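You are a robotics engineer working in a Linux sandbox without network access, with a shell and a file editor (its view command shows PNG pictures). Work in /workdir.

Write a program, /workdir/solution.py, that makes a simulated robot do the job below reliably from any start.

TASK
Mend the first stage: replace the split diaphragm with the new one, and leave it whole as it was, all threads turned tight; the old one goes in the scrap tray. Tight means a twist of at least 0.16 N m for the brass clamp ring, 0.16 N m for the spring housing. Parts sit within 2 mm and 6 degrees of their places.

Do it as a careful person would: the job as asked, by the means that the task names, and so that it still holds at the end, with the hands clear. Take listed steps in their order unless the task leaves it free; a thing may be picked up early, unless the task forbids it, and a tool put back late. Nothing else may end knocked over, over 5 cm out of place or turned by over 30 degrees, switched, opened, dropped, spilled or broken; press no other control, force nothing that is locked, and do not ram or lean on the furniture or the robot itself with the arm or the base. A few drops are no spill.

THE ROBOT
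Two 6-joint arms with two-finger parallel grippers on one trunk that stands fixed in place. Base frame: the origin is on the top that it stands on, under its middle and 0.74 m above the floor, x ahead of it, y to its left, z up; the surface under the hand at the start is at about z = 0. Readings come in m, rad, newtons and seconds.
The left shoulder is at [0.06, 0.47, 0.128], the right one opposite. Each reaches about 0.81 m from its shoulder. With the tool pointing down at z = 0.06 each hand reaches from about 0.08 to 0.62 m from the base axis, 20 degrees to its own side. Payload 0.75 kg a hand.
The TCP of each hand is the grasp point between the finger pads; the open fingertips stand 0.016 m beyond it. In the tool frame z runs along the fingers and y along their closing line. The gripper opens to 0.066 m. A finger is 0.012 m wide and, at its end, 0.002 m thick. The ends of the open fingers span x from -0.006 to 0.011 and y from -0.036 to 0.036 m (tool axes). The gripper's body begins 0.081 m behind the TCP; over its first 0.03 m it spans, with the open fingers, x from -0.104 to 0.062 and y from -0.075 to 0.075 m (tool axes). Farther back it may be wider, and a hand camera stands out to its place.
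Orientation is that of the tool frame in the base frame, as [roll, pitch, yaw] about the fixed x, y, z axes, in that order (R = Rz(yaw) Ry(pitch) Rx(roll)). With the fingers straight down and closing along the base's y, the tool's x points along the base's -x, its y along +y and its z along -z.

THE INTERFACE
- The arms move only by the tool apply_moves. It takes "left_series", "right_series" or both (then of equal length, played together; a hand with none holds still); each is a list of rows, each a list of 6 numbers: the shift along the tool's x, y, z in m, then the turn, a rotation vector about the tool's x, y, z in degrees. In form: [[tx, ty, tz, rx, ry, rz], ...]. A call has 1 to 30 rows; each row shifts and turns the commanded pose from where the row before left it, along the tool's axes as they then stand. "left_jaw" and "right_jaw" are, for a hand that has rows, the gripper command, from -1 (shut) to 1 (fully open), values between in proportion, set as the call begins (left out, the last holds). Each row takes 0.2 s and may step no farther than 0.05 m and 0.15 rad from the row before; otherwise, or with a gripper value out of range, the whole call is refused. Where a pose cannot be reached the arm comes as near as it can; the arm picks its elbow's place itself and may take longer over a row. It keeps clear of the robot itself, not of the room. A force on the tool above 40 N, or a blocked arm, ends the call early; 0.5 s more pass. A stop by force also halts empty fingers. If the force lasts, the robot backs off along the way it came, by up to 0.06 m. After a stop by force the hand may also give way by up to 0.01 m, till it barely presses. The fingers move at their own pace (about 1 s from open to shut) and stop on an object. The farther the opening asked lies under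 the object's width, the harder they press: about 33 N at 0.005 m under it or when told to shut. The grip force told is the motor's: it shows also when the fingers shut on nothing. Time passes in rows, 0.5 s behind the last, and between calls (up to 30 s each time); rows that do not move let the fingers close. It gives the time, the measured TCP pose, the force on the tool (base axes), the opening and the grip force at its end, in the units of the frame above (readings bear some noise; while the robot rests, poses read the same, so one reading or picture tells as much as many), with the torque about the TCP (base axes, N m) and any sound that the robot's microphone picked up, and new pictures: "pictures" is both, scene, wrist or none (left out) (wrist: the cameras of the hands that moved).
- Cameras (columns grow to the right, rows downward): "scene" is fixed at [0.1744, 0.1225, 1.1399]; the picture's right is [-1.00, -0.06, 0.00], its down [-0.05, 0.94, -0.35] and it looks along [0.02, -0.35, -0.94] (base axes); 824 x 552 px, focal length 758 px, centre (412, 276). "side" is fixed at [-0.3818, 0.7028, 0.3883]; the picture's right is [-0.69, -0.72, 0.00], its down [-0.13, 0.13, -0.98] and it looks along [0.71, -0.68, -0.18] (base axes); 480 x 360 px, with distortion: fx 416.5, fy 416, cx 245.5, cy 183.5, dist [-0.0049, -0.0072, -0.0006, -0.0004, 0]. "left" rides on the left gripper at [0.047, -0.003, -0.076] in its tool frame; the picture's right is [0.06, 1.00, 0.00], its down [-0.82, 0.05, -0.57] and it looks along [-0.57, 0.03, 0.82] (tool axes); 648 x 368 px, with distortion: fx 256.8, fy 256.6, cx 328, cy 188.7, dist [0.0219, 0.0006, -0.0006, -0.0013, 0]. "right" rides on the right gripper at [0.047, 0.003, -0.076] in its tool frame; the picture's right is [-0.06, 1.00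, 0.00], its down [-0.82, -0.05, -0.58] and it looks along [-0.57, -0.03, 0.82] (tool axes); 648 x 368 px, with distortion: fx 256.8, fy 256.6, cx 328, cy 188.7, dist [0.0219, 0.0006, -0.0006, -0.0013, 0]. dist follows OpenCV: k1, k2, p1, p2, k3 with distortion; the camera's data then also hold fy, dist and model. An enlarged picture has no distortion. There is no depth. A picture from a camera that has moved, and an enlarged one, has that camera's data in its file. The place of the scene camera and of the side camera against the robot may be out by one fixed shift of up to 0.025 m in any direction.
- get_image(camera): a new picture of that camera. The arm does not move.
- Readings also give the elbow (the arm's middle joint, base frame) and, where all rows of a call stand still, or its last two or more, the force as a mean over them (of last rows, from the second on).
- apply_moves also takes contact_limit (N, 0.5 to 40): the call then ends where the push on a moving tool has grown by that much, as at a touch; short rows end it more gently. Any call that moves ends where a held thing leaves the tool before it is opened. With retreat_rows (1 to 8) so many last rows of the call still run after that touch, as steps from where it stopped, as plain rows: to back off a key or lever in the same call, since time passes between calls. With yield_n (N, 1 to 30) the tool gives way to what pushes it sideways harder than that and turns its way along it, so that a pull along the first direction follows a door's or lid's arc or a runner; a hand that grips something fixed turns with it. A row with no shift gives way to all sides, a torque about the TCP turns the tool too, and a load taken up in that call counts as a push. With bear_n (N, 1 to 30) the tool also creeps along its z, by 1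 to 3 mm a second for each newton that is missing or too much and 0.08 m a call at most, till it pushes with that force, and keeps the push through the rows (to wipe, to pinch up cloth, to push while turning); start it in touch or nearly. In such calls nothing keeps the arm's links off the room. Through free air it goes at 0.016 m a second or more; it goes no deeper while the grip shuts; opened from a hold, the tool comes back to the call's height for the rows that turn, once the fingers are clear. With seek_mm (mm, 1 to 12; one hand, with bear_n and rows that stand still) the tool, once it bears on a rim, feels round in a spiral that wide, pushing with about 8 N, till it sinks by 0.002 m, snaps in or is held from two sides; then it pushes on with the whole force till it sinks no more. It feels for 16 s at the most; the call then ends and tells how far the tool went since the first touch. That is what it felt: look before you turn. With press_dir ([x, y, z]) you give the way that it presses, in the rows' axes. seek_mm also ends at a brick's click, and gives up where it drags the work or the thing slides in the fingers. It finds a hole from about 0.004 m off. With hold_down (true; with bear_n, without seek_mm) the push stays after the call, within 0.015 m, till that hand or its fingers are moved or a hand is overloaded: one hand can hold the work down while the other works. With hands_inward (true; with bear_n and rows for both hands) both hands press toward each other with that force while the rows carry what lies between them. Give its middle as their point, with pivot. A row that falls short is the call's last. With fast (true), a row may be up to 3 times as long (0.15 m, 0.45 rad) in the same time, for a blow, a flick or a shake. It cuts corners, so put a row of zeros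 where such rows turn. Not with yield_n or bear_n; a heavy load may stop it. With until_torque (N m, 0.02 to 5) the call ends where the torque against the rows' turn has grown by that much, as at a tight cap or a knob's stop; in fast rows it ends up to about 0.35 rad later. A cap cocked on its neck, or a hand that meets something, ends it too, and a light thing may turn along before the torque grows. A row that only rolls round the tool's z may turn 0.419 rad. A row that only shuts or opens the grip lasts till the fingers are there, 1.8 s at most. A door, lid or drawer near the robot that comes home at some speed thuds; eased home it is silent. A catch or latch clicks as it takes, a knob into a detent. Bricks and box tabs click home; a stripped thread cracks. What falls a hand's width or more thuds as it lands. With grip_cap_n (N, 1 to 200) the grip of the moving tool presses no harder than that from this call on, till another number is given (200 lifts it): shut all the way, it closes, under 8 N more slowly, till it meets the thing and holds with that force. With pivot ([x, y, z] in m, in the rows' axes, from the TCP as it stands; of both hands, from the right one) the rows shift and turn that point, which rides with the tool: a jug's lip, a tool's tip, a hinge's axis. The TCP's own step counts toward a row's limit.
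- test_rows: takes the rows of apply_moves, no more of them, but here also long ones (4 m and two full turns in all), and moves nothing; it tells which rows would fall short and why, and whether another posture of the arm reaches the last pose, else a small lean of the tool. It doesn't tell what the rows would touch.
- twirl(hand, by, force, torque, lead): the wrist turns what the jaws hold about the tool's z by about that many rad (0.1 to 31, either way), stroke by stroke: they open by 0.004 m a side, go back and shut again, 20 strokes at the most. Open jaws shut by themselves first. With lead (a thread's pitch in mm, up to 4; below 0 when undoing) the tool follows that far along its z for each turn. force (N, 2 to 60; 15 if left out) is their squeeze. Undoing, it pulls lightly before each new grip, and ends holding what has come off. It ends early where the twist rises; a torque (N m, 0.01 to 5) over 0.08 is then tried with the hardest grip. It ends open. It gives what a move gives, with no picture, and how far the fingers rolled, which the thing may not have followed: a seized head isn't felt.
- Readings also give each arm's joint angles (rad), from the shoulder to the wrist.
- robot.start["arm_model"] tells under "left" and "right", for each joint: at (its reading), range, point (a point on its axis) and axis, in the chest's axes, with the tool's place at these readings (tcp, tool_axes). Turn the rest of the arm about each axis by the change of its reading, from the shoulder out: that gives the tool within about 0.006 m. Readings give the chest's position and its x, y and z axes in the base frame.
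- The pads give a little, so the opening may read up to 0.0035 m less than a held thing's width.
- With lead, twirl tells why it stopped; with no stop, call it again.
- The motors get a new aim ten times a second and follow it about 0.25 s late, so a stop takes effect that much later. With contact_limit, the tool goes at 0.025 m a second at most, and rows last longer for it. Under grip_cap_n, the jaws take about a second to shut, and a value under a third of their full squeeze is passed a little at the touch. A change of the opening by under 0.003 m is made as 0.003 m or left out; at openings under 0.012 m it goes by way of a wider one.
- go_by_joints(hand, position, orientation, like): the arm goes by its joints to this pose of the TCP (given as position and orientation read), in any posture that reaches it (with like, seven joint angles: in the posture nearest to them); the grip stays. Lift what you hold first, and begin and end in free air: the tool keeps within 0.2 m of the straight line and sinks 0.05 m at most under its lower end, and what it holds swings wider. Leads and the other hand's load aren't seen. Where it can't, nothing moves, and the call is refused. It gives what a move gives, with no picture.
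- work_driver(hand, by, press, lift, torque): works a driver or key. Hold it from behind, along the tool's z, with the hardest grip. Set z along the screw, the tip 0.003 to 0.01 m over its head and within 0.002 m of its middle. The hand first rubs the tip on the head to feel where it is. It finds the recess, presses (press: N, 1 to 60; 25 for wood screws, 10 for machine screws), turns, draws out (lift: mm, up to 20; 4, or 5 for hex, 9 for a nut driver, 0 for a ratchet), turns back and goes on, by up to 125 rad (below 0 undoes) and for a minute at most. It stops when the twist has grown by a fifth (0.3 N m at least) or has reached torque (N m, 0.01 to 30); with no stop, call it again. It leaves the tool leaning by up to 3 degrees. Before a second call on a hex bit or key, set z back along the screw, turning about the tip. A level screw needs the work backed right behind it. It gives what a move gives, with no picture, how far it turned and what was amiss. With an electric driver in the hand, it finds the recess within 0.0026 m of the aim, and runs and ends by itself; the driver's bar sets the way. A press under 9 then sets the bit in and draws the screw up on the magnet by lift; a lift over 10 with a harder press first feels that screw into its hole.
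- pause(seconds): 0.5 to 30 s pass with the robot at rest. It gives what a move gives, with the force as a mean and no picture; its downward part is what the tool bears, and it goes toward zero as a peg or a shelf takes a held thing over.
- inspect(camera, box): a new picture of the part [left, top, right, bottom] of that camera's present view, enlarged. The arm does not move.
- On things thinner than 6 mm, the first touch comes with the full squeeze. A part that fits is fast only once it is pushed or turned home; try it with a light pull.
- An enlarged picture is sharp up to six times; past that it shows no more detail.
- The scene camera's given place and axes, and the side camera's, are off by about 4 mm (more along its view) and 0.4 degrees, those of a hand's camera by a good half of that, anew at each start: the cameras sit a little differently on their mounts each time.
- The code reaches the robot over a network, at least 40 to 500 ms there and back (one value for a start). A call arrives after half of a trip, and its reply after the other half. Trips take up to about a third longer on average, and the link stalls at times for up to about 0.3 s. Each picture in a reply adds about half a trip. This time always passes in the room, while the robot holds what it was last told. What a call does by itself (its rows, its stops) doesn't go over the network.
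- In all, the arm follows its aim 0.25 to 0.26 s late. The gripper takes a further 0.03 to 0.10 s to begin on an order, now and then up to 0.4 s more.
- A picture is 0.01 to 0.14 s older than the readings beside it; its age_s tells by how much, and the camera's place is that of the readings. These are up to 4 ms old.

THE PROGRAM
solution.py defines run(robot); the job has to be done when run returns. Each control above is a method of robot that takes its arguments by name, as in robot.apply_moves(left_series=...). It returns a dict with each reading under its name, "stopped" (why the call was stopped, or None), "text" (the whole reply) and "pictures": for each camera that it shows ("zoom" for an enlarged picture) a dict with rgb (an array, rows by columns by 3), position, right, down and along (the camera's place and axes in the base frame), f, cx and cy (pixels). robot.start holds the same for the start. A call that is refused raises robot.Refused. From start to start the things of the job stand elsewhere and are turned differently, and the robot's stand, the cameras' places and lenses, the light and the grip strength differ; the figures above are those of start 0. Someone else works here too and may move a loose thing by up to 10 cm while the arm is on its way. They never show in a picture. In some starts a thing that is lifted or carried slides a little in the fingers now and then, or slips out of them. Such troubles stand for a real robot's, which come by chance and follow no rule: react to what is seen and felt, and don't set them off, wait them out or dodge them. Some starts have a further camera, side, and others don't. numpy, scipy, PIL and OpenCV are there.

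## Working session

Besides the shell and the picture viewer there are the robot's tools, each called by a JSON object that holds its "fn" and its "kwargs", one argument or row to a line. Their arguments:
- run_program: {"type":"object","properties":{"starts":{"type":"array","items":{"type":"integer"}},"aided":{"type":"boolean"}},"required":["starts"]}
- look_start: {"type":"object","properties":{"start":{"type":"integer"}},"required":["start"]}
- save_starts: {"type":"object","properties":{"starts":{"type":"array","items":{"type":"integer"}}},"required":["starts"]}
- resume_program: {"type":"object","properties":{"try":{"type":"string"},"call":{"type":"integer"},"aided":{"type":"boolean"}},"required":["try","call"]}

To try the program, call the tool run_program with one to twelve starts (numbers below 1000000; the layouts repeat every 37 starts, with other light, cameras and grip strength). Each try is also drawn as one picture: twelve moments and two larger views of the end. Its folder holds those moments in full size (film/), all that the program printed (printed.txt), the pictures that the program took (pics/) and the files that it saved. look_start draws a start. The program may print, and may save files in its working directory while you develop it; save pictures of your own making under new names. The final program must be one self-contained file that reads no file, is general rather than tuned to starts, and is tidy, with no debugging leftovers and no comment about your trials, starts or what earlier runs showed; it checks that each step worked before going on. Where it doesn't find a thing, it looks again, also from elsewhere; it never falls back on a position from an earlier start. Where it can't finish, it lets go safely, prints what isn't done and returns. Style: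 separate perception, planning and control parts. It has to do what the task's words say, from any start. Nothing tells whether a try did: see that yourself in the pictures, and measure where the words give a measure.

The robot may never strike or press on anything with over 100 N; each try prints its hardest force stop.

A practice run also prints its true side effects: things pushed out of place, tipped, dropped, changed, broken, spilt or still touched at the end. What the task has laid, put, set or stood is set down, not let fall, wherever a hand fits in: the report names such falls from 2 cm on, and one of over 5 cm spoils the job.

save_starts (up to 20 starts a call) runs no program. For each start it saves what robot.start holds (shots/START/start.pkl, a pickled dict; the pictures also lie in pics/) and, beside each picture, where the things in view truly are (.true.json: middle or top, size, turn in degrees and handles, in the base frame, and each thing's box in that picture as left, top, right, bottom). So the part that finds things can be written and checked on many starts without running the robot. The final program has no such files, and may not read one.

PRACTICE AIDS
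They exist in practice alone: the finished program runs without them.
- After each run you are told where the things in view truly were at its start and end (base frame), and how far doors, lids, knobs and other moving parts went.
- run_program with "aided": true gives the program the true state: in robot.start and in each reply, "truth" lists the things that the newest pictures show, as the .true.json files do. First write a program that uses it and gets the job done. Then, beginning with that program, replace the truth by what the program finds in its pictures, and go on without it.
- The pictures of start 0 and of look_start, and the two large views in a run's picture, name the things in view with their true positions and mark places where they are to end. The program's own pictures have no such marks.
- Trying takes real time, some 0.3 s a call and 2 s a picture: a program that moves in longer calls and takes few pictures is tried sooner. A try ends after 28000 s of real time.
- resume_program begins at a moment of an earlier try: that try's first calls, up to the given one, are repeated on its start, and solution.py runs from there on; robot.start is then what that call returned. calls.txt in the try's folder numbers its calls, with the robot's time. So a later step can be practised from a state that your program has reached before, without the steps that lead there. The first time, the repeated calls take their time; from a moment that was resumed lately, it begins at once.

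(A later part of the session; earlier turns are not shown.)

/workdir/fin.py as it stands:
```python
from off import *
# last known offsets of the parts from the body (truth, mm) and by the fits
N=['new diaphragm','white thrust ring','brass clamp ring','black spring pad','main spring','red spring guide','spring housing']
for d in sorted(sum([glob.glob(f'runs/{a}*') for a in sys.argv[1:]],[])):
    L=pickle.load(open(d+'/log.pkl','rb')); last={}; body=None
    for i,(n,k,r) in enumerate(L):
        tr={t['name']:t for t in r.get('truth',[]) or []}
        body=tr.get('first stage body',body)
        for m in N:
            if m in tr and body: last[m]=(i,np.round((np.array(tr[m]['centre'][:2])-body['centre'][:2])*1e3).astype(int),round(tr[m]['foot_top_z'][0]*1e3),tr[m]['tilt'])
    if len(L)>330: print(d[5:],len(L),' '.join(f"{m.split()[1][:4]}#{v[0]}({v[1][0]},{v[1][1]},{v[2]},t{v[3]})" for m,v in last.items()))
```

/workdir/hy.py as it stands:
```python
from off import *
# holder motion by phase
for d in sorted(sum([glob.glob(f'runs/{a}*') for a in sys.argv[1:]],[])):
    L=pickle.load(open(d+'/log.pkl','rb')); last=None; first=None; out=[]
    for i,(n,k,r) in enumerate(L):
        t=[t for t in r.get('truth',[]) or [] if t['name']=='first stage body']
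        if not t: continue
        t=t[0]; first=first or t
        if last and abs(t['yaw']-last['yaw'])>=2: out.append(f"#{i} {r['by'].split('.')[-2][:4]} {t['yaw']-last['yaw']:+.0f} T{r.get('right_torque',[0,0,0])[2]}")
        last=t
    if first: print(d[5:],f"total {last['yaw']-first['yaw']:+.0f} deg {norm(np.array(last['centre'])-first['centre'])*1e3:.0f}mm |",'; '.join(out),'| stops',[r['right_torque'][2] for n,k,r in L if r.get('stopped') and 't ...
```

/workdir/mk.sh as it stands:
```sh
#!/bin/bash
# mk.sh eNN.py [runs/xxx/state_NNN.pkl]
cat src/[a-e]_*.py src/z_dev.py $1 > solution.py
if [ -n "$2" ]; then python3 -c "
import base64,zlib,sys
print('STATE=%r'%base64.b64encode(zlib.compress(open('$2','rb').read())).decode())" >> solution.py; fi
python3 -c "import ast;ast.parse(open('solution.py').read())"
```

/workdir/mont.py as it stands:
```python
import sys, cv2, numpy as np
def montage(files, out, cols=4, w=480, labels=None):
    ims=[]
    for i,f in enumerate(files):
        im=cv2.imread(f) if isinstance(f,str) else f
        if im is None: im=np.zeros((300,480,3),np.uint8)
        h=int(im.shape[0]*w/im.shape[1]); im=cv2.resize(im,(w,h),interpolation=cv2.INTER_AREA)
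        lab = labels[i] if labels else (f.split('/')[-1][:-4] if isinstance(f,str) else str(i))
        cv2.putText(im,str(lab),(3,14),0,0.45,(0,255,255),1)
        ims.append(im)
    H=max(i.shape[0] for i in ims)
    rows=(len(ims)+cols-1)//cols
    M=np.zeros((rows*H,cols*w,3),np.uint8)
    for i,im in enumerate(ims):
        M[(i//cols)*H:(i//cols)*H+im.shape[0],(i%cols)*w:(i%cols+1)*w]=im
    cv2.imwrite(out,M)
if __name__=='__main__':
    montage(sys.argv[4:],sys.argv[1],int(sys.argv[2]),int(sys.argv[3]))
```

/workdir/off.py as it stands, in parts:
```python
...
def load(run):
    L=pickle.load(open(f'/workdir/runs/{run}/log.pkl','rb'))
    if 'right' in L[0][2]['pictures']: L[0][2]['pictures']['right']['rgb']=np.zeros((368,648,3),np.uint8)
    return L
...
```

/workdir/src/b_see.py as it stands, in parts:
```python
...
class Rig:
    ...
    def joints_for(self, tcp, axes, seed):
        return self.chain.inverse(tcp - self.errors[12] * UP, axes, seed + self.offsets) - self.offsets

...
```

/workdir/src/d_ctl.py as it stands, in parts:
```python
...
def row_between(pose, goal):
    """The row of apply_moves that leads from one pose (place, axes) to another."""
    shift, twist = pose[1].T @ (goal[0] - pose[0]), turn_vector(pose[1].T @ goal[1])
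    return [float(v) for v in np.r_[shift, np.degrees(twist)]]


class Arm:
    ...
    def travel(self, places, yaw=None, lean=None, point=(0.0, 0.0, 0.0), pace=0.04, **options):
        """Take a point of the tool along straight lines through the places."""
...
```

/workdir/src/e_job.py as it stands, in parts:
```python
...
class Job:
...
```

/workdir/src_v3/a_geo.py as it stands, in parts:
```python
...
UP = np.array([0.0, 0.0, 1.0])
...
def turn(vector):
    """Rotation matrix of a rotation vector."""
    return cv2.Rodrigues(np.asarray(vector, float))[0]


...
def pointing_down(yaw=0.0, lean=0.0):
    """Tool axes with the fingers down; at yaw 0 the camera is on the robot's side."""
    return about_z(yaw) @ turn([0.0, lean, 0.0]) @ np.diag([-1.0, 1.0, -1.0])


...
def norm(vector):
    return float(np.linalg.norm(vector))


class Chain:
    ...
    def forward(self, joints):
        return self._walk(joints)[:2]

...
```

```bash
cd /workdir; grep -H "Trying to\|GAVE UP\|Traceback\|!!" runs/030_*/out.txt | cut -c1-200; python3 fin.py 030; python3 hy.py 030 | cut -c1-260
```

```text
runs/030_start37/out.txt:Trying to take off the thrust ring: it slipped out of the fingers.
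runs/030_start37/out.txt:Trying to fit the spring housing: it slipped out of the fingers.
runs/030_start37/out.txt:Trying to fit the spring housing: it is nowhere to be found standing within reach.
runs/030_start37/out.txt:Trying to fit the spring housing: it is nowhere to be found standing within reach.
runs/030_start37/out.txt:Trying to fit the spring housing: it is nowhere to be found standing within reach.
runs/030_start37/out.txt:GAVE UP fit the spring housing
runs/030_start49/out.txt:!! #56 MOVED first stage body [0.271, -0.309, 0.045] -69.0 -> [0.268, -0.308, 0.045] -67.0
runs/030_start49/out.txt:Trying to fit the spring pad: it is nowhere to be found standing within reach.
runs/030_start49/out.txt:Trying to fit the spring pad: it is nowhere to be found standing within reach.
runs/030_start49/out.txt:Trying to fit the spring pad: it is nowhere to be found standing within reach.
runs/030_start49/out.txt:Trying to fit the spring pad: it is nowhere to be found standing within reach.
runs/030_start49/out.txt:GAVE UP fit the spring pad
030_start15 472 diap#471(0,0,85,t0) hous#471(0,0,72,t0) thru#402(-1,-1,88,t0) clam#430(0,0,82,t0) spri#471(-1,-1,94,t0) spri#411(-1,-1,102,t0) spri#402(-1,-1,124,t0)
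030_start17 489 diap#488(-1,0,85,t0) hous#488(0,0,72,t0) thru#435(0,-1,88,t0) clam#435(0,0,82,t0) spri#435(0,0,94,t0) spri#435(0,-1,102,t0) spri#404(0,0,124,t0)
030_start37 557 diap#556(0,0,85,t0) hous#556(-139,158,-17,t105) thru#546(0,0,88,t180) clam#556(0,0,82,t0) spri#546(1,0,94,t0) spri#556(2,0,102,t0) spri#556(1,1,124,t0)
030_start40 474 diap#473(0,1,85,t0) hous#473(0,0,72,t0) thru#428(0,1,88,t0) clam#428(0,0,82,t0) spri#428(1,1,94,t0) spri#398(0,2,102,t0) spri#398(0,1,124,t0)
030_start41 496 diap#495(0,1,85,t0) hous#495(0,0,72,t0) thru#420(0,0,88,t0) clam#449(0,0,82,t0) spri#420(0,1,94,t0) spri#420(0,1,102,t0) spri#420(0,1,124,t0)
030_start44 472 diap#471(1,1,85,t0) hous#471(0,0,72,t0) thru#423(0,1,88,t0) clam#423(0,0,82,t0) spri#423(0,1,94,t0) spri#423(1,1,102,t0) spri#393(1,1,124,t0)
030_start47 486 diap#485(0,1,85,t0) hous#485(0,0,72,t0) thru#441(0,1,88,t0) clam#441(0,0,82,t0) spri#441(1,1,94,t0) spri#441(0,1,102,t0) spri#410(0,1,124,t0)
030_start49 639 diap#638(0,0,85,t0) hous#638(-50,263,0,t0) thru#638(0,0,88,t0) clam#638(0,0,82,t0) spri#638(-151,126,0,t0) spri#638(-145,53,0,t0) spri#638(-145,53,23,t0)
030_start50 480 diap#479(0,1,85,t0) hous#479(0,0,72,t0) thru#433(0,1,88,t0) clam#433(0,0,82,t0) spri#479(0,1,94,t0) spri#404(0,1,102,t0) spri#404(0,1,124,t0)
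030_start53 490 diap#489(0,0,85,t0) hous#489(0,0,72,t0) thru#442(0,0,88,t0) clam#442(0,0,82,t0) spri#442(0,0,94,t0) spri#442(-1,0,102,t0) spri#413(-1,0,124,t0)
030_start56 493 diap#492(0,-1,85,t0) hous#492(0,0,72,t0) thru#425(0,-1,88,t0) clam#447(0,0,82,t0) spri#447(0,0,94,t0) spri#416(0,0,102,t0) spri#416(0,0,124,t0)
030_start9 473 diap#472(1,0,85,t0) hous#472(0,0,72,t0) thru#429(0,0,88,t0) clam#429(0,0,82,t0) spri#429(0,1,94,t0) spri#429(1,1,102,t0) spri#429(1,1,124,t0)
030_start15 total +0 deg 1mm |  | stops [-0.2, -0.16] loosen [-0.17, -0.26]
030_start17 total +1 deg 0mm |  | stops [-0.31, -0.3] loosen [-0.2, -0.18]
030_start37 total +0 deg 1mm |  | stops [-0.15] loosen [-0.2, -0.25]
030_start40 total +1 deg 2mm |  | stops [-0.32, -0.32] loosen [-0.26, -0.28]
030_start41 total +1 deg 1mm |  | stops [-0.22, -0.34] loosen [-0.25, -0.33]
030_start44 total +1 deg 2mm |  | stops [-0.25, -0.21] loosen [-0.16, -0.21]
030_start47 total +1 deg 2mm | #54 unsc +2 T-0.11 | stops [-0.17, -0.28] loosen [-0.26, -0.3]
030_start49 total +2 deg 3mm | #56 unsc +2 T-0.01 | stops [-0.25] loosen [-0.25, -0.31]
030_start50 total +0 deg 0mm |  | stops [-0.36, -0.3] loosen [-0.26, -0.29]
030_start53 total +1 deg 1mm |  | stops [-0.22, -0.31] loosen [-0.22, -0.21]
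030_start56 total -1 deg 1mm |  | stops [-0.3, -0.29] loosen [-0.22, -0.19]
030_start9 total +1 deg 1mm |  | stops [-0.34, -0.26] loosen [-0.24, -0.26]
```

```bash
cd /workdir && for d in 030_start37 030_start49; do echo "--- $d"; n=$(grep -n "Trying to" runs/$d/out.txt | head -1 | cut -d: -f1); sed -n "$((n-9)),$((n+22))p" runs/$d/out.txt | cut -c1-210; done
```

```text
--- 030_start37
#159 grip.approach.step t=268 tips=[ 276.2 -312.2   96.7] tilt=[0.1 0.2] j6=0.02 F=[1, 2, 4] Tz=-0.07 w=38.7 
#160 grip.approach.step t=270 tips=[ 277.1 -311.8   94. ] tilt=[0.1 0.3] j6=0.02 F=[2, 1, 5] Tz=0.01 w=38.7 
#161 grip.approach.step t=271 tips=[ 276.7 -310.6   92.4] tilt=[0.1 0.3] j6=0.02 F=[2, 0, 5] Tz=-0.04 w=38.7 
#162 grip.shut.set_jaws t=272 tips=[ 276.4 -310.8   91.5] tilt=[-0.1  0.2] j6=0.03 F=[3, 0, 6] Tz=-0.04 w=24.2 
#163 take_off.pick.lift t=274 p=[ 272.8 -314.3  100.9] tilt=[-0.1 -0.2] j6=0.04 F=[0, 0, -7] Tz=0.0 w=24.2 
#164 take_off.pick.travel t=275 p=[ 270.9 -313.   112.6] tilt=[0.5 0. ] j6=0.03 F=[-1, 0, -7] Tz=-0.02 w=24.2 
#165 set_down.go_over.travel t=276 p=[ 271.4 -313.3  118.4] tilt=[-0.2  0.1] j6=0.04 F=[-1, -2, -6] Tz=0.01 w=24.2 
#166 set_down.go_over.travel t=280 p=[ 140.7 -210.   101.8] tilt=[-0.5 -0.4] j6=0.03 F=[0, -2, -2] Tz=0.01 w=0.0 heard: thud | stopped in row 9 (right hand): the held thing left the tool; the commanded pose is 
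#167 set_down.go_over.travel t=281 p=[ 140.7 -209.9  101.9] tilt=[-0.5 -0.4] j6=0.03 F=[0, -3, -2] Tz=0.01 w=0.0 
Trying to take off the thrust ring: it slipped out of the fingers.
== mark 167 trouble stage 5
#168 recover.recover.relax t=282 tips=[ 141.1 -204.2  106.4] tilt=[-0.2 -0.1] j6=0.03 F=[0, 2, 3] Tz=-0.01 w=14.1 
#169 recover.rise.relax t=283 tips=[ 140.1 -203.   106.4] tilt=[0.  0.1] j6=0.03 F=[0, 1, 3] Tz=-0.03 w=14.1 
#170 recover.rise.lift t=285 tips=[ 139.9 -202.4  130.5] tilt=[-0.   0.3] j6=0.03 F=[0, 0, -7] Tz=-0.01 w=14.1 
#172 hover.go_over.travel t=287 tips=[ 142.6 -206.9   18.4] tilt=[-0.3  0.1] j6=0.02 F=[0, 2, 4] Tz=-0.07 w=65.8 
  #173 fit pick.locate.sight thrust ring d=[-5.7 -1.7 -0.6] at [ 135.  -211.5   -0.6] tilt=[ 0.1 -0.6] share=0.03 | white [185, -232, 0] y-137 t180 ; first [272, -318, 0] y-115 t0
#174 look_round.go_over.travel t=290 tips=[ 142.9 -207.6  163.6] tilt=[0.5 0. ] j6=0.01 F=[0, 0, -6] Tz=0.03 w=65.8 
#175 look_round.go_over.travel t=293 tips=[ 263.5 -209.   244.1] tilt=[-0.4 23.7] j6=0.83 F=[-9, -7, -7] Tz=-0.1 w=65.8 
  #176 standing [[184.0, -228.0, 0.0], [140.0, -278.0, 0.0], [262.0, -148.0, 4.0]]
  #177 fit pick.locate.search thrust ring d=[ 1.1 -0.6 -0.3] at [ 185.1 -228.5   -0.3] tilt=[ 0.1 -0.1] share=0.59 | white [185, -232, 0] y-137 t180 ; first [272, -318, 0] y-115 t0
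#179 hover.go_over.travel t=300 tips=[ 185.4 -223.7   21.2] tilt=[ 0.1 -0.4] j6=0.03 F=[2, 2, 5] Tz=-0.03 w=65.8 
  #180 fit pick.locate.sight thrust ring d=[-0.4  0.8  0.2] at [ 184.8 -227.7   -0. ] tilt=[-0. -0.] share=0.79 | white [185, -232, 0] y-137 t180 ; first [272, -318, 0] y-115 t0
#181 pick.grip.travel t=302 tips=[ 185.8 -224.4   11.8] tilt=[0.3 0.1] j6=0.02 F=[0, 3, 5] Tz=0.02 w=38.7 
#182 grip.approach.step t=303 tips=[ 186.7 -223.8    9.5] tilt=[0.3 0.1] j6=0.01 F=[-1, 2, 4] Tz=0.02 w=38.7 
#183 grip.approach.step t=304 tips=[ 187.4 -224.5    6.7] tilt=[0.4 0.1] j6=0.01 F=[0, 2, 5] Tz=-0.01 w=38.7 
#184 grip.approach.step t=306 tips=[ 186.6 -224.8    3.5] tilt=[0.3 0.1] j6=0.01 F=[1, 0, 5] Tz=0.04 w=38.7 
#185 grip.shut.set_jaws t=308 tips=[ 186.1 -224.8    3.2] tilt=[0.2 0.2] j6=0.01 F=[1, 0, 6] Tz=-0.03 w=24.9 
#186 take_off.pick.lift t=309 p=[ 185.7 -227.2   13.7] tilt=[0.3 0.1] j6=0.01 F=[-1, -1, -8] Tz=-0.01 w=24.9 
#187 set_down.go_over.travel t=311 p=[ 186.2 -228.3  118.1] tilt=[-0.2 -0.1] j6=0.02 F=[0, -1, -6] Tz=0.02 w=24.9 
#188 set_down.go_over.travel t=313 p=[ 138.3 -209.5   22.8] tilt=[-0.1  0.1] j6=0.03 F=[2, 2, 6] Tz=-0.02 w=24.9 
  #189 fit set_down.sight_in_hand.fit_best thrust ring d=[ 0.7  0.  -1.3] at [ 138.9 -209.5   23. ] tilt=[-0.3 -0.2] share=0.74 | white [139, -213, 23] y-127 t180 ; first [272, -318, 0] y-115 t0
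#190 park.set_down.travel t=316 p=[ 139.6 -210.2    6. ] tilt=[-0.1 -0. ] j6=0.03 F=[0, 2, 5] Tz=-0.08 w=24.9 
--- 030_start49
  #410 standing [[282.0, -371.0, 18.0], [138.0, -271.0, 0.0], [266.0, -361.0, 18.0]]
  #411 fit pick.locate.search spring pad d=[-0.9  1.6 -0.2] at [ 281.1 -369.1   17.3] tilt=[ 0.2 -0. ] share=0.17 | first [268, -308, 0] y-67 t0
  #412 fit pick.locate.search spring pad d=[-1.7  2.7 -0. ] at [ 136.3 -268.1   -0. ] tilt=[ 0.2 -0.1] share=0.18 | first [268, -308, 0] y-67 t0
  #413 fit pick.locate.search spring pad d=[3.2 4.4 0.1] at [ 269.2 -356.3   17.6] tilt=[-0.3  0.4] share=0.19 | first [268, -308, 0] y-67 t0
#414 look_round.go_over.travel t=509 tips=[ 267.5 -331.   244.5] tilt=[0.6 3.5] j6=0.57 F=[8, 4, 5] Tz=0.05 w=65.8 
  #415 standing [[296.0, -365.0, 18.0], [394.0, -241.0, 0.0], [336.0, -361.0, 18.0]]
  #416 fit pick.locate.search spring pad d=[-0.5  1.2  0. ] at [ 295.5 -363.5   17.5] tilt=[ 0.1 -0.1] share=0.16 | first [268, -308, 0] y-67 t0
  #417 fit pick.locate.search spring pad d=[ 2. -1. -0.] at [ 396.  -241.7   -0. ] tilt=[ 0.1 -0.1] share=0.19 | first [268, -308, 0] y-67 t0
  #418 fit pick.locate.search spring pad d=[ 0.5 -0.2  0. ] at [ 336.5 -361.    17.5] tilt=[0.3 0.2] share=0.10 | first [268, -308, 0] y-67 t0
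Trying to fit the spring pad: it is nowhere to be found standing within reach.
== mark 418 trouble stage 10
#419 recover.recover.relax t=512 tips=[ 267.2 -331.2  244.2] tilt=[0.6 3.5] j6=0.57 F=[6, 4, 4] Tz=0.02 w=65.8 
#420 recover.rise.relax t=513 tips=[ 267.3 -331.3  244.1] tilt=[0.6 3.5] j6=0.57 F=[3, 2, 2] Tz=0.01 w=65.8 
#421 recover.rise.lift t=514 tips=[ 266.9 -331.6  252.9] tilt=[0.6 3.4] j6=0.57 F=[-6, -3, -8] Tz=0.0 w=65.8 
#423 hover.go_over.travel t=518 tips=[ 170.7 -158.6   30.7] tilt=[-0.4 -0.6] j6=0.01 F=[1, 2, 5] Tz=-0.01 w=65.8 
  #424 fit pick.locate.sight spring pad d=[-1.  -4.4 -0. ] at [ 171.  -165.2    0.9] tilt=[-0.  0.] share=0.01 | first [268, -308, 0] y-67 t0
#425 look_round.go_over.travel t=520 tips=[ 171.  -161.9  161.8] tilt=[-0.3  0.2] j6=-0.01 F=[0, 0, -6] Tz=-0.06 w=65.8 
#426 look_round.go_over.travel t=523 tips=[ 263.3 -157.4  247.8] tilt=[ 0.1 22.9] j6=0.90 F=[-9, -8, -7] Tz=-0.12 w=65.8 
  #427 standing [[116.0, -187.0, 0.0], [280.0, -191.0, 0.0], [274.0, -89.0, 4.0]]
  #428 fit pick.locate.search spring pad d=[ 0.8 -0.  -0.2] at [ 116.8 -186.8   -0.2] tilt=[-0.  -0.1] share=0.88 | black [117, -182, 0] y-37 t0 ; first [268, -308, 0] y-67 t0
  #446 fit pick.locate.search spring pad d=[-1.7 -0.9 -0. ] at [ 278.3 -191.6   -0. ] tilt=[-0.3  0. ] share=0.13 | first [268, -308, 0] y-67 t0
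  #447 fit pick.locate.search spring pad d=[1.4 3.6 0. ] at [275.4 -85.1   4. ] tilt=[ 0.3 -0.2] share=0.16 | first [268, -308, 0] y-67 t0
#448 look_round.go_over.travel t=529 tips=[ 262.6 -100.9  245.4] tilt=[-0.  22.9] j6=1.03 F=[-9, -12, -9] Tz=-0.12 w=65.8 
  #449 standing [[116.0, -186.0, 0.0], [280.0, -90.0, 4.0], [280.0, -174.0, 4.0]]
  #450 fit pick.locate.search spring pad d=[ 0.8 -1.1 -0.3] at [ 116.8 -187.1   -0.3] tilt=[ 0.  -0.2] share=0.84 | black [117, -182, 0] y-37 t0 ; first [268, -308, 0] y-67 t0
  #468 fit pick.locate.search spring pad d=[-5.2  2.6 -0.1] at [274.8 -87.4   3.9] tilt=[-0.1 -0.5] share=0.20 | first [268, -308, 0] y-67 t0
  #469 fit pick.locate.search spring pad d=[-5.9 -6.9 -0. ] at [ 274.1 -180.9    4. ] tilt=[-0.1 -0. ] share=0.10 | first [268, -308, 0] y-67 t0
#470 look_round.go_over.travel t=535 tips=[ 270.7 -158.9  241.1] tilt=[-0.1  3.9] j6=0.95 F=[7, 10, 6] Tz=0.05 w=65.8 
  #471 standing [[346.0, -89.0, 4.0], [344.0, -183.0, 4.0], [274.0, -89.0, 4.0]]
  #472 fit pick.locate.search spring pad d=[ 2.8 -0.9 -0. ] at [348.8 -89.6   4. ] tilt=[-0.4  0.1] share=0.17 | first [268, -308, 0] y-67 t0
  #473 fit pick.locate.search spring pad d=[ 1.5 -0.5 -0. ] at [ 345.5 -183.3    4. ] tilt=[0.1 0.2] share=0.16 | first [268, -308, 0] y-67 t0
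  #474 fit pick.locate.search spring pad d=[2.1 3.5 0. ] at [276.1 -85.3   4. ] tilt=[-0.5 -0.2] share=0.15 | first [268, -308, 0] y-67 t0
```

```bash
cd /workdir && cat > moved.py <<'E'
from off import *
# things that moved while not held
for d in sorted(sum([glob.glob(f'runs/{a}*') for a in sys.argv[1:]],[])):
    try: L=pickle.load(open(d+'/log.pkl','rb'))
    except Exception: continue
    last={}; out=[]
    for i,(n,k,r) in enumerate(L):
        for t in r.get('truth',[]) or []:
            if 'centre' not in t: continue
            o=last.get(t['name']); last[t['name']]=(i,t)
            if o and o[1]['foot_top_z'][0]<0.02 and t['foot_top_z'][0]<0.02 and abs(t['foot_top_z'][0]-o[1]['foot_top_z'][0])<0.003 and norm(np.array(o[1]['centre'])-t['centre'])>0.008 and 'towel' not in t['name']:
                out.append(f"{t['name'][:14]} #{o[0]}-{i} {np.round(np.array(o[1]['centre'][:2])*1e3)}->{np.round(np.array(t['centre'][:2])*1e3)} by {r.get('by')}")
    print(d[5:],len(L),'; '.join(out))
E
python3 moved.py 011 012 021 022 023 027 028 030
```

```text
Traceback (most recent call last):
  File "/workdir/moved.py", line 11, in <module>
    if o and o[1]['foot_top_z'][0]<0.02 and t['foot_top_z'][0]<0.02 and abs(t['foot_top_z'][0]-o[1]['foot_top_z'][0])<0.003 and norm(np.array(o[1]['centre'])-t['centre'])>0.008 and 'towel' not in t['name']:
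             ~~~~^^^^^^^^^^^^^^
KeyError: 'foot_top_z'
```

```bash
cd /workdir && d=030_start37; n=$(grep -n "Trying to fit" runs/$d/out.txt | head -1 | cut -d: -f1); sed -n "$((n-6)),$((n+10))p" runs/$d/out.txt | cut -c1-210; grep ">> y=" runs/029_*/out.txt | head -12; python3 - <<'E'
import pickle
L=pickle.load(open('runs/030_start49/log.pkl','rb'))
seen=set()
for i,(n,k,r) in enumerate(L):
    if n=='test_rows' and 380<i<450:
        print(i,r['text'][:260].replace('\n',' | '))
        if len(seen)>6: break
        seen.add(i)
E
```

```text
#433 grip.approach.step t=698 tips=[192.9 -60.   16.8] tilt=[-0.1 -0.2] j6=0.03 F=[0, 3, 4] Tz=0.0 w=61.6 
#434 grip.approach.step t=700 tips=[192.5 -59.9  14.3] tilt=[-0.1 -0.1] j6=0.03 F=[0, 1, 4] Tz=0.0 w=61.6 
#435 pick.grip.relax t=701 tips=[192.1 -59.8  14. ] tilt=[-0.   0.2] j6=0.02 F=[0, -1, -1] Tz=-0.01 w=47.5 
#436 put_on.pick.lift t=703 p=[192.  -61.8   7.3] tilt=[-0.5  0.2] j6=0.02 F=[0, -2, -8] Tz=0.0 w=47.5 
#437 lower_in.go_over.travel t=706 p=[190.9 -62.7 159.7] tilt=[ 0.1 -0. ] j6=0.02 F=[0, 3, 2] Tz=0.02 w=0.0 stopped in row 5 (right hand): the held thing left the tool; the commanded pose is now the measured on
#438 lower_in.go_over.travel t=707 p=[190.9 -62.8 159.6] tilt=[0.1 0. ] j6=0.02 F=[0, 1, 1] Tz=0.0 w=0.0 
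Trying to fit the spring housing: it slipped out of the fingers.
== mark 438 trouble stage 12
#439 recover.recover.relax t=708 tips=[191.5 -61.9 176. ] tilt=[0.5 0.6] j6=0.02 F=[-2, -3, -6] Tz=-0.01 w=14.1 
#440 recover.rise.relax t=709 tips=[192.4 -60.7 178.9] tilt=[1. 1.] j6=0.01 F=[-2, -4, -6] Tz=-0.02 w=14.1 
#441 recover.rise.lift t=710 tips=[192.6 -59.9 197.3] tilt=[2.2 1.2] j6=0.00 F=[-1, -1, -7] Tz=-0.04 w=14.1 
#443 hover.go_over.travel t=712 tips=[192.8 -60.8  85.5] tilt=[0.4 0.1] j6=0.02 F=[2, 3, 4] Tz=-0.02 w=66.0 
  #444 fit pick.locate.sight spring housi d=[5.  7.8 0.4] at [195.9 -55.    0.4] tilt=[ 0.2 -0.1] share=0.10 | spring [133, -160, -17] y24 t105 ; first [272, -318, 0] y-115 t0
#445 look_round.go_over.travel t=714 tips=[193.  -61.7 162. ] tilt=[-0.1 -0. ] j6=0.03 F=[1, -1, -6] Tz=0.06 w=66.0 
#446 look_round.go_over.travel t=718 tips=[ 263.4 -100.4  245.8] tilt=[-0.  21.2] j6=1.04 F=[-10, -12, -9] Tz=-0.1 w=66.0 
  #447 standing [[285.0, -82.0, 4.0], [157.0, -176.0, 0.0], [265.0, -138.0, 4.0]]
  #448 fit pick.locate.search spring housi d=[ 0.   5.8 -0.1] at [284.9 -76.2   3.9] tilt=[-0.1 -0. ] share=0.13 | spring [133, -160, -17] y24 t105 ; first [272, -318, 0] y-115 t0
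runs/029_start3/out.txt:>> y=0.12 .... .... .... .... .... .... ....
runs/029_start3/out.txt:>> y=0.06 .... .... .... .... .... R<.> R<.>
runs/029_start3/out.txt:>> y=0.00 .... .... .... .... .... R<.> R<.>
runs/029_start3/out.txt:>> y=-0.06 .... .... .... .... R<.> R<.> R<.>
runs/029_start3/out.txt:>> y=-0.12 .... .... .... .... R<.> R<.> R<.>
runs/029_start3/out.txt:>> y=-0.18 .... .... .... R<.> R<.> R<.> R<.>
runs/029_start3/out.txt:>> y=-0.24 .... .... .... R<.> R<.> R<.> R<.>
runs/029_start3/out.txt:>> y=-0.30 .... .... R<.> R<.> R<.> R<.> R<.>
runs/029_start3/out.txt:>> y=-0.36 .... .... .... .... R... R... R<.>
runs/029_start3/out.txt:>> y=-0.42 .... .... .... .... .... R... R.L.
381 right hand would fall short: row 1, 2, 3, 4, 5 (row 1: the arm would meet the robot's body; short by 0.011 m and 0.052 rad; no clear posture reaches the last pose from here; it does with the tool turned by [-0.175, 0.192, 0.017] rad about the base axes)
382 right hand would fall short: row 1, 2, 3, 4, 5 (row 1: the arm would meet the robot's body; short by 0.012 m and 0.14 rad; no clear posture reaches the last pose from here; it does with the tool turned by [-0.105, 0.244, 0.017] rad about the base axes)
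383 right hand would fall short: row 1, 2, 3, 4, 5 (row 1: the arm would meet the robot's body; short by 0.015 m and 0.175 rad; no clear posture reaches the last pose from here; it does with the tool turned by [-0.157, 0.209, 0.017] rad about the base axes)
384 right hand would fall short: row 1, 2, 3, 4, 5 (row 1: the arm would meet the robot's body; short by 0.012 m and 0.035 rad; no clear posture reaches the last pose from here; it does with the tool turned by [-0.209, 0.157, 0.017] rad about the base axes)
385 right hand would fall short: row 1, 2, 3, 4, 5 (row 1: the arm would meet the robot's body; short by 0.012 m and 0.035 rad; no clear posture reaches the last pose from here; it does with the tool turned by [-0.244, 0.105, 0.017] rad about the base axes)
386 right hand would fall short: row 1, 2, 3, 4, 5 (row 1: joint 6 at its end (1 is at the shoulder); short by 0.071 m and 1.152 rad; no clear posture reaches the last pose from here; it does with the tool turned by [0.262, 0.0, 0.0] rad about the base axes)
387 right hand would fall short: row 1, 2, 3, 4, 5 (row 1: the arm would meet the robot's body; short by 0.011 m and 0.052 rad; no clear posture reaches the last pose from here; it does with the tool turned by [-0.192, 0.175, 0.017] rad about the base axes)
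388 right hand would fall short: row 1, 2, 3, 4, 5 (row 1: the arm would meet the robot's body; short by 0.012 m and 0.07 rad; no clear posture reaches the last pose from here; it does with the tool turned by [-0.14, 0.227, 0.017] rad about the base axes)
```

```bash
cd /workdir && sed -i "s/if 'centre' not in t: continue/if 'foot_top_z' not in t: continue/" moved.py && python3 moved.py 011 012 021 022 023 027 028 030 | grep -- '->' | cut -c1-330; cat > e27.py <<'E'
def main(r):
    job=Job(r); r.job=job; job.stage=0; arm=job.arm; sh=job.bench.shoulder
    arm.travel([0.27,-0.25,0.26],0.0,0.0)
    why={}
    def ok(p,axes):
        poses,j=[arm.chain.forward(arm.command)],arm.joints
        try:
            for h in (0.07,0.0):
                j=arm.rig.joints_for(p+h*UP,axes,j); poses.append(arm.chain.forward(j))
        except Trouble: return False
        t=r._r.test_rows(right_series=[row_between(a,b) for a,b in zip(poses,poses[1:])])['text']
        return 'fall short' not in t
    for y in np.arange(0.22,-0.42,-0.06):
        line=''
        for x in (0.04,0.07,0.10,0.13,0.16,0.22,0.3):
            res='   ----   '
            if np.hypot(x,y)>0.07 and norm(np.array([x,y])-sh)>0.12:
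              for t in (0,0.25,0.5,0.75):
                good=[b for b in ((0,) if t==0 else (0,45,-45,90,-90)) if ok(np.array([x,y,0.025]),turn(t*np.array([-np.sin(np.radians(b)),np.cos(np.radians(b)),0]))@pointing_down(np.arctan2(y-sh[1],x-sh[0])))]
                if good: res=f' {t:.2f}:'+''.join({0:'E',45:'n',-45:'s',90:'N',-90:'S'}[b] for b in good).ljust(4); break
            line+=res.ljust(11)
        print('>> y=%5.2f'%y,line)
E
./mk.sh e27.py
```

```text
027_start7 477 brass clamp ri #154-271 [ 173. -123.]->[ 211. -176.] by locate.sight.look
030_start49 639 black spring p #114-356 [ 170. -156.]->[ 117. -182.] by search.look_round.look
```

{"fn": "run_program", "kwargs": {
  "starts": [0],
  "aided": true
}}

```text
start 0: the program ran to its end; ended at 30 s after 318 calls; force stops 0; side effects: none; picture: runs/031_start0/film.png
truly, at the start (base frame, m): first stage body middle [0.273, -0.318, 0.045], turned -115.0 degrees; new diaphragm middle [0.281, -0.492, 0.023], turned -112.0 degrees; spring housing middle [0.273, -0.318, 0.108], turned -115.0 degrees; reducer scrap top [0.303, -0.118, 0.004], turned -102.0 degrees; orange towel middle [0.248, 0.31, 0.019], its own corners [[0.218, 0.262, 0.003], [0.162, 0.346, 0.003], [0.197, 0.359, 0.04], [0.371, 0.225, 0.003]], 36% lying open; first stage leaflet middle [0.485, -0.27, 0.133], turned -87.0 degrees; new part board middle [0.278, -0.49, 0.009], turned -112.0 degrees
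truly, at the end (base frame, m): first stage body middle [0.273, -0.318, 0.045], turned -115.0 degrees; new diaphragm middle [0.281, -0.492, 0.023], turned -112.0 degrees; spring housing middle [0.273, -0.318, 0.108], turned -115.0 degrees; reducer scrap top [0.303, -0.118, 0.004], turned -102.0 degrees; first stage leaflet middle [0.485, -0.27, 0.133], turned -87.0 degrees; scrap tray middle [0.303, -0.118, 0.011], turned -102.0 degrees; new part board middle [0.278, -0.49, 0.009], turned -112.0 degrees; orange towel middle [0.248, 0.31, 0.019], its own corners [[0.218, 0.262, 0.003], [0.162, 0.346, 0.003], [0.197, 0.359, 0.04], [0.371, 0.225, 0.003]], 36% lying open
```

```bash
cd /workdir && grep ">> " runs/031_start0/out.txt; grep -h "MOVED" runs/0{11,12,21,22,23,27,28,30}*/out.txt | grep -v "first stage body" | cut -c1-150 | head -20
```

```text
>> y= 0.22    ----       ----       ----       ----       ----     0.75:S       ----    
>> y= 0.16    ----       ----     0.75:s     0.50:s     0.50:s     0.50:S     0.50:S    
>> y= 0.10    ----     0.75:E     0.50:E     0.50:s     0.25:s     0.25:sS    0.25:S    
>> y= 0.04    ----       ----     0.50:Es    0.25:E     0.25:Ens   0.00:E     0.00:E    
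>> y=-0.02    ----       ----     0.50:Es    0.25:Es    0.25:EnsS  0.00:E     0.00:E    
>> y=-0.08  0.75:Es    0.50:Es    0.50:Ens   0.25:Ens   0.00:E     0.00:E     0.00:E    
>> y=-0.14  0.75:Es    0.50:Es    0.25:Es    0.25:EnsS  0.00:E     0.00:E     0.00:E    
>> y=-0.20  0.50:Es    0.50:Es    0.25:Ens   0.00:E     0.00:E     0.00:E     0.00:E    
>> y=-0.26  0.50:Es    0.25:Es    0.25:EnsS  0.00:E     0.00:E     0.00:E     0.00:E    
>> y=-0.32  0.50:E     0.25:En    0.00:E     0.00:E     0.00:E     0.00:E     0.00:E    
>> y=-0.38    ----       ----       ----       ----     0.00:E     0.00:E     0.00:E    
```

View /workdir/runs/030_start37/film.png

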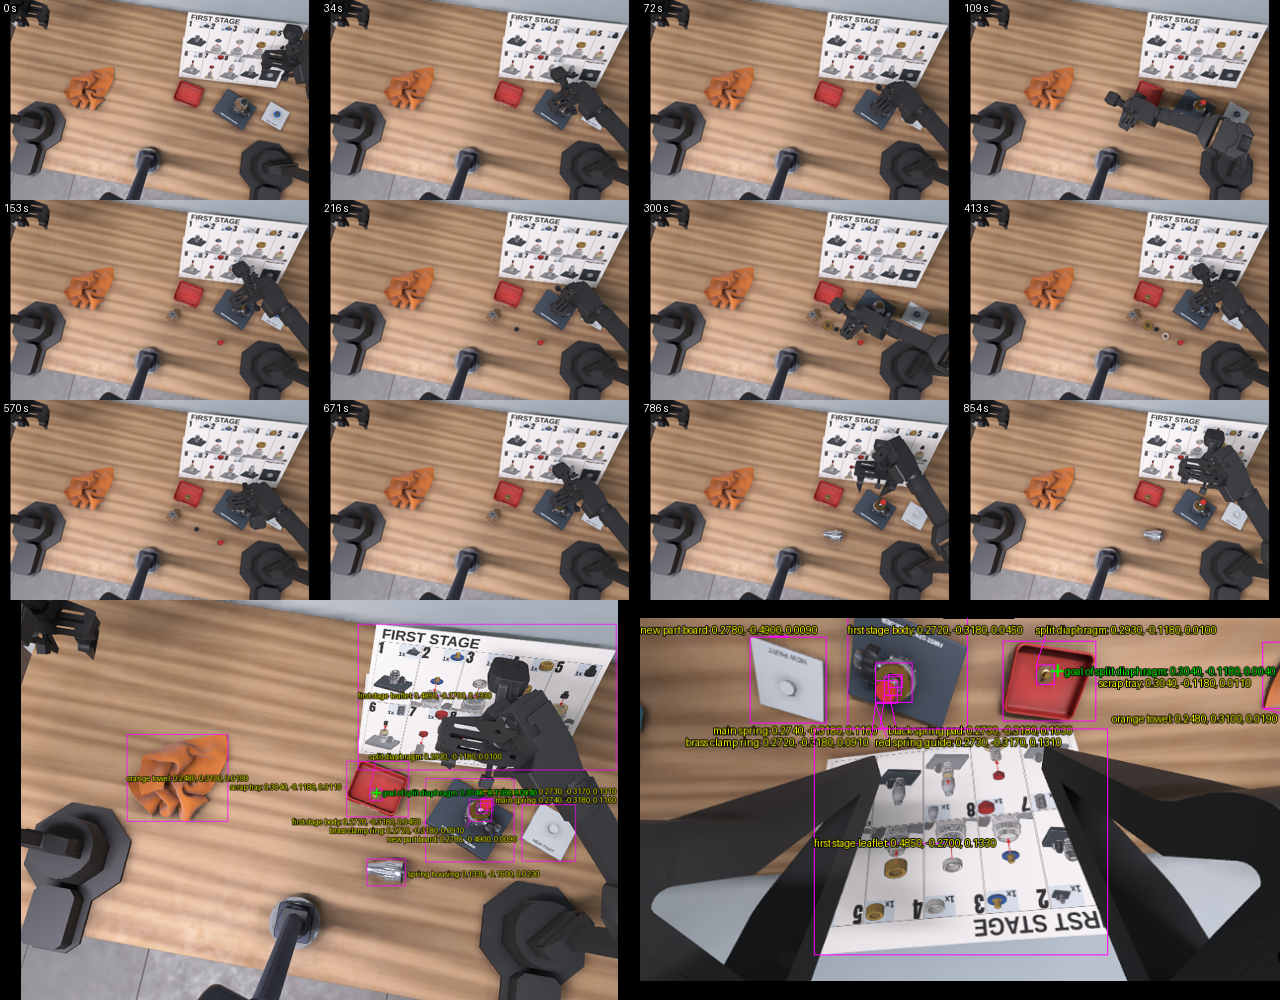

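```bash
cd /workdir && ls runs/030_start37/c44[3-9]* runs/029_start1/c09* runs/029_start12/c08* runs/027_start10/c46* | tr '\n' ' '; python3 mont.py /tmp/m.png 3 520 runs/030_start37/c444_zoom.png runs/030_start37/c447_zoom.png runs/029_start1/c086_zoom.png runs/029_start1/c090_zoom.png runs/029_start1/c094_zoom.png runs/029_start12/c084_zoom.png
```

```text
runs/027_start10/c469_zoom.png runs/029_start1/c090_zoom.png runs/029_start1/c094_zoom.png runs/029_start12/c080_scene.png runs/029_start12/c081_zoom.png runs/029_start12/c084_zoom.png runs/030_start37/c444_zoom.png runs/030_start37/c447_zoom.png runs/030_start37/c448_zoom.png runs/030_start37/c449_zoom.png 
```

View /tmp/m.png

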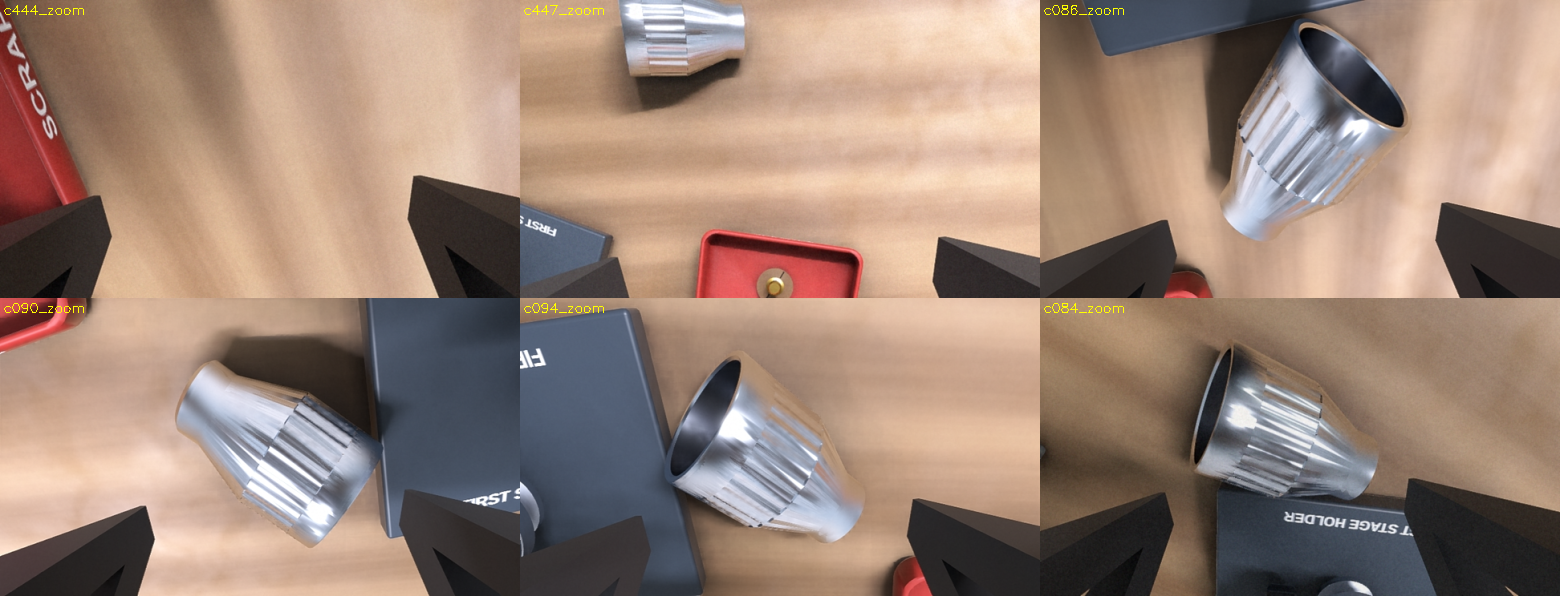

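```bash
cd /workdir && cat off.py; cat t20.py | head -30; python3 - <<'E'
from off import *
for d in ['030_start37','027_start10','029_start1','029_start12','029_start0']+[p[5:] for p in sorted(glob.glob('runs/024*'))]:
    L=pickle.load(open(f'runs/{d}/log.pkl','rb'))
    out=[]
    for i,(n,k,r) in enumerate(L):
        if n in('inspect','get_image') and k['camera']=='right':
            t=[t for t in r.get('truth',[]) if t['name']=='spring housing' and t['tilt']>30]
            if t: out.append(f"{i}{r['by'].split('.')[-2][:6] if '.' in r['by'] else ''}")
    print(d,' '.join(out))
E
```

```text
# offline helpers on top of src
import pickle,sys,glob,time
exec(''.join(open(f).read() for f in sorted(glob.glob('/workdir/src/[a-e]_*.py'))))
np.set_printoptions(precision=3, suppress=True, linewidth=170)
from mont import montage
def load(run):
    L=pickle.load(open(f'/workdir/runs/{run}/log.pkl','rb'))
    if 'right' in L[0][2]['pictures']: L[0][2]['pictures']['right']['rgb']=np.zeros((368,648,3),np.uint8)
    return L
def pic(run,L,i):
    P=L[i][2]['pictures']; name=list(P)[0]; d=dict(P[name]); d['rgb']=cv2.imread(f'/workdir/runs/{run}/c{i:03d}_{name}.png')[:,:,::-1]; return d
def seedq(L,i):
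    while 'right_joint angles' not in L[i][2]: i-=1
    return np.array(L[i][2]['right_joint angles'])[Chain.MOVING]
def wid(L,i):
    while 'right_gripper_width' not in L[i][2]: i-=1
    return L[i][2]['right_gripper_width']
def getview(run,L,i,rig): return View(pic(run,L,i),rig,seedq(L,i),wid(L,i))
def draw(im,uv,col=(0,255,0),s=1,r=12):
    for u in np.asarray(uv).reshape(-1,2):
        if np.all(np.abs(u)<5000): cv2.circle(im,(int((u[0]+.5)*s*16-8),int((u[1]+.5)*s*16-8)),r,col,-1,cv2.LINE_AA,4)
def bgr(v,s=1):
    im=np.clip(v.rgb[:,:,::-1],0,255).astype(np.uint8).copy()
    return cv2.resize(im,None,fx=s,fy=s,interpolation=cv2.INTER_CUBIC) if s!=1 else im
def hit(v,uv,z):
    n=(np.asarray(uv,float)-v.centre)/v.focal
    if v.distortion is not None: n=cv2.undistortPoints(n.reshape(-1,1,2),np.eye(3),np.array(v.distortion,float)).reshape(n.shape)
    d=np.concatenate([n,np.ones(n.shape[:-1]+(1,))],-1)@v.axes.T
    return v.position+d*((z-v.position[2])/d[...,2:3])
def truth(r): return {t['name']:t for t in r.get('truth',[])}
def rig_of(L):
    ch=Chain(L[0][2]); return Rig(ch,L[0][2])
def view_at(run,L,i,rig):
    rig.errors=L[i][2]['rig'].copy(); return getview(run,L,i,rig)
from off import *
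PARTS={p.name:p for p in [OLD_DIAPHRAGM,NEW_DIAPHRAGM]+UPPER_PARTS}
def refit(run,n,slants=(0,)):
    L=load(run); F=[f for f in pickle.load(open(f'runs/{run}/fits.pkl','rb')) if f['n']==n][0]; rig=rig_of(L); v=view_at(run,L,n,rig); v.opening+=3*MM
    part=PARTS[F['part']]; ax=rig.tool(v.joints)[1]
    for s in slants:
        k=dict(F['k']); k['tilt']=k['tilt']+s*ax[:2,1]; t=time.time()
        f=fit_shape(v,part.shape,F['guess'],**k); print(run,n,s,'d',(f.place-F['guess'])*1e3,'slant',np.degrees((f.tilt-F['k']['tilt'])@ax[:2,1]).round(1),f'share {f.share:.2f} was {F["share"]:.2f} {time.time()-t:.2f}s')
if __name__=='__main__':
    refit('028_start16',428,(0,.12,-.12)); refit('028_start16',429); refit('028_start13',104,(0,.12,-.12)); refit('028_start13',109,(0,.12,-.12))
030_start37 444sight 447look_r 448search 449search 450search 452look_r 453search 454search 455search 457look_r 458search 459search 460search 462look_r 463search 464search 465search 467look_r 468search 469search 470search 472look_r 473search 474search 475search 481sight 484look_r 485search 486search 487search 489look_r 490search 491search 492search 494look_r 495search 496search 497search 499look_r 500search 501search 502search 504look_r 505search 506search 507search 509look_r 510search 511search 512search 518sight 521look_r 522search 523search 524search 526look_r 527search 528search 529search 531look_r 532search 533search 534search 536look_r 537search 538search 539search 541look_r 542search 543search 544search 546look_r 547search 548search 549search
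027_start10 469sight 472look_r 473search 474search 475search 477look_r 478search 479search 480search 482look_r 483search 484search 485search 487look_r 488search 489search 490search 492look_r 493search 494search 495search 497look_r 498search 499search 500search 506sight 509look_r 510search 511search 512search 514look_r 515search 516search 517search 519look_r 520search 521search 522search 524look_r 525search 526search 527search 529look_r 530search 531search 532search 534look_r 535search 536search 537search
029_start1 86 90 94
029_start12 84
029_start0 
024_start0 
024_start1 
024_start2 
024_start3 
024_start5 65check_ 66sight 81check_ 82sight 96check_ 97sight 110sight 115sight 120sight 133check_ 134sight 150check_ 151sight
024_start6 67check_ 68sight 83check_ 84sight 101check_ 102sight 112sight 117sight 122sight 135check_ 136sight 153check_ 154sight
024_start7 62check_ 63sight 78check_ 79sight 94check_ 95sight 105sight 112sight 121sight 135check_ 136sight 153check_ 154sight
024_start8 65check_ 66sight 81check_ 82sight 97check_ 98sight 108sight 116sight 123sight 139check_ 140sight 149
```

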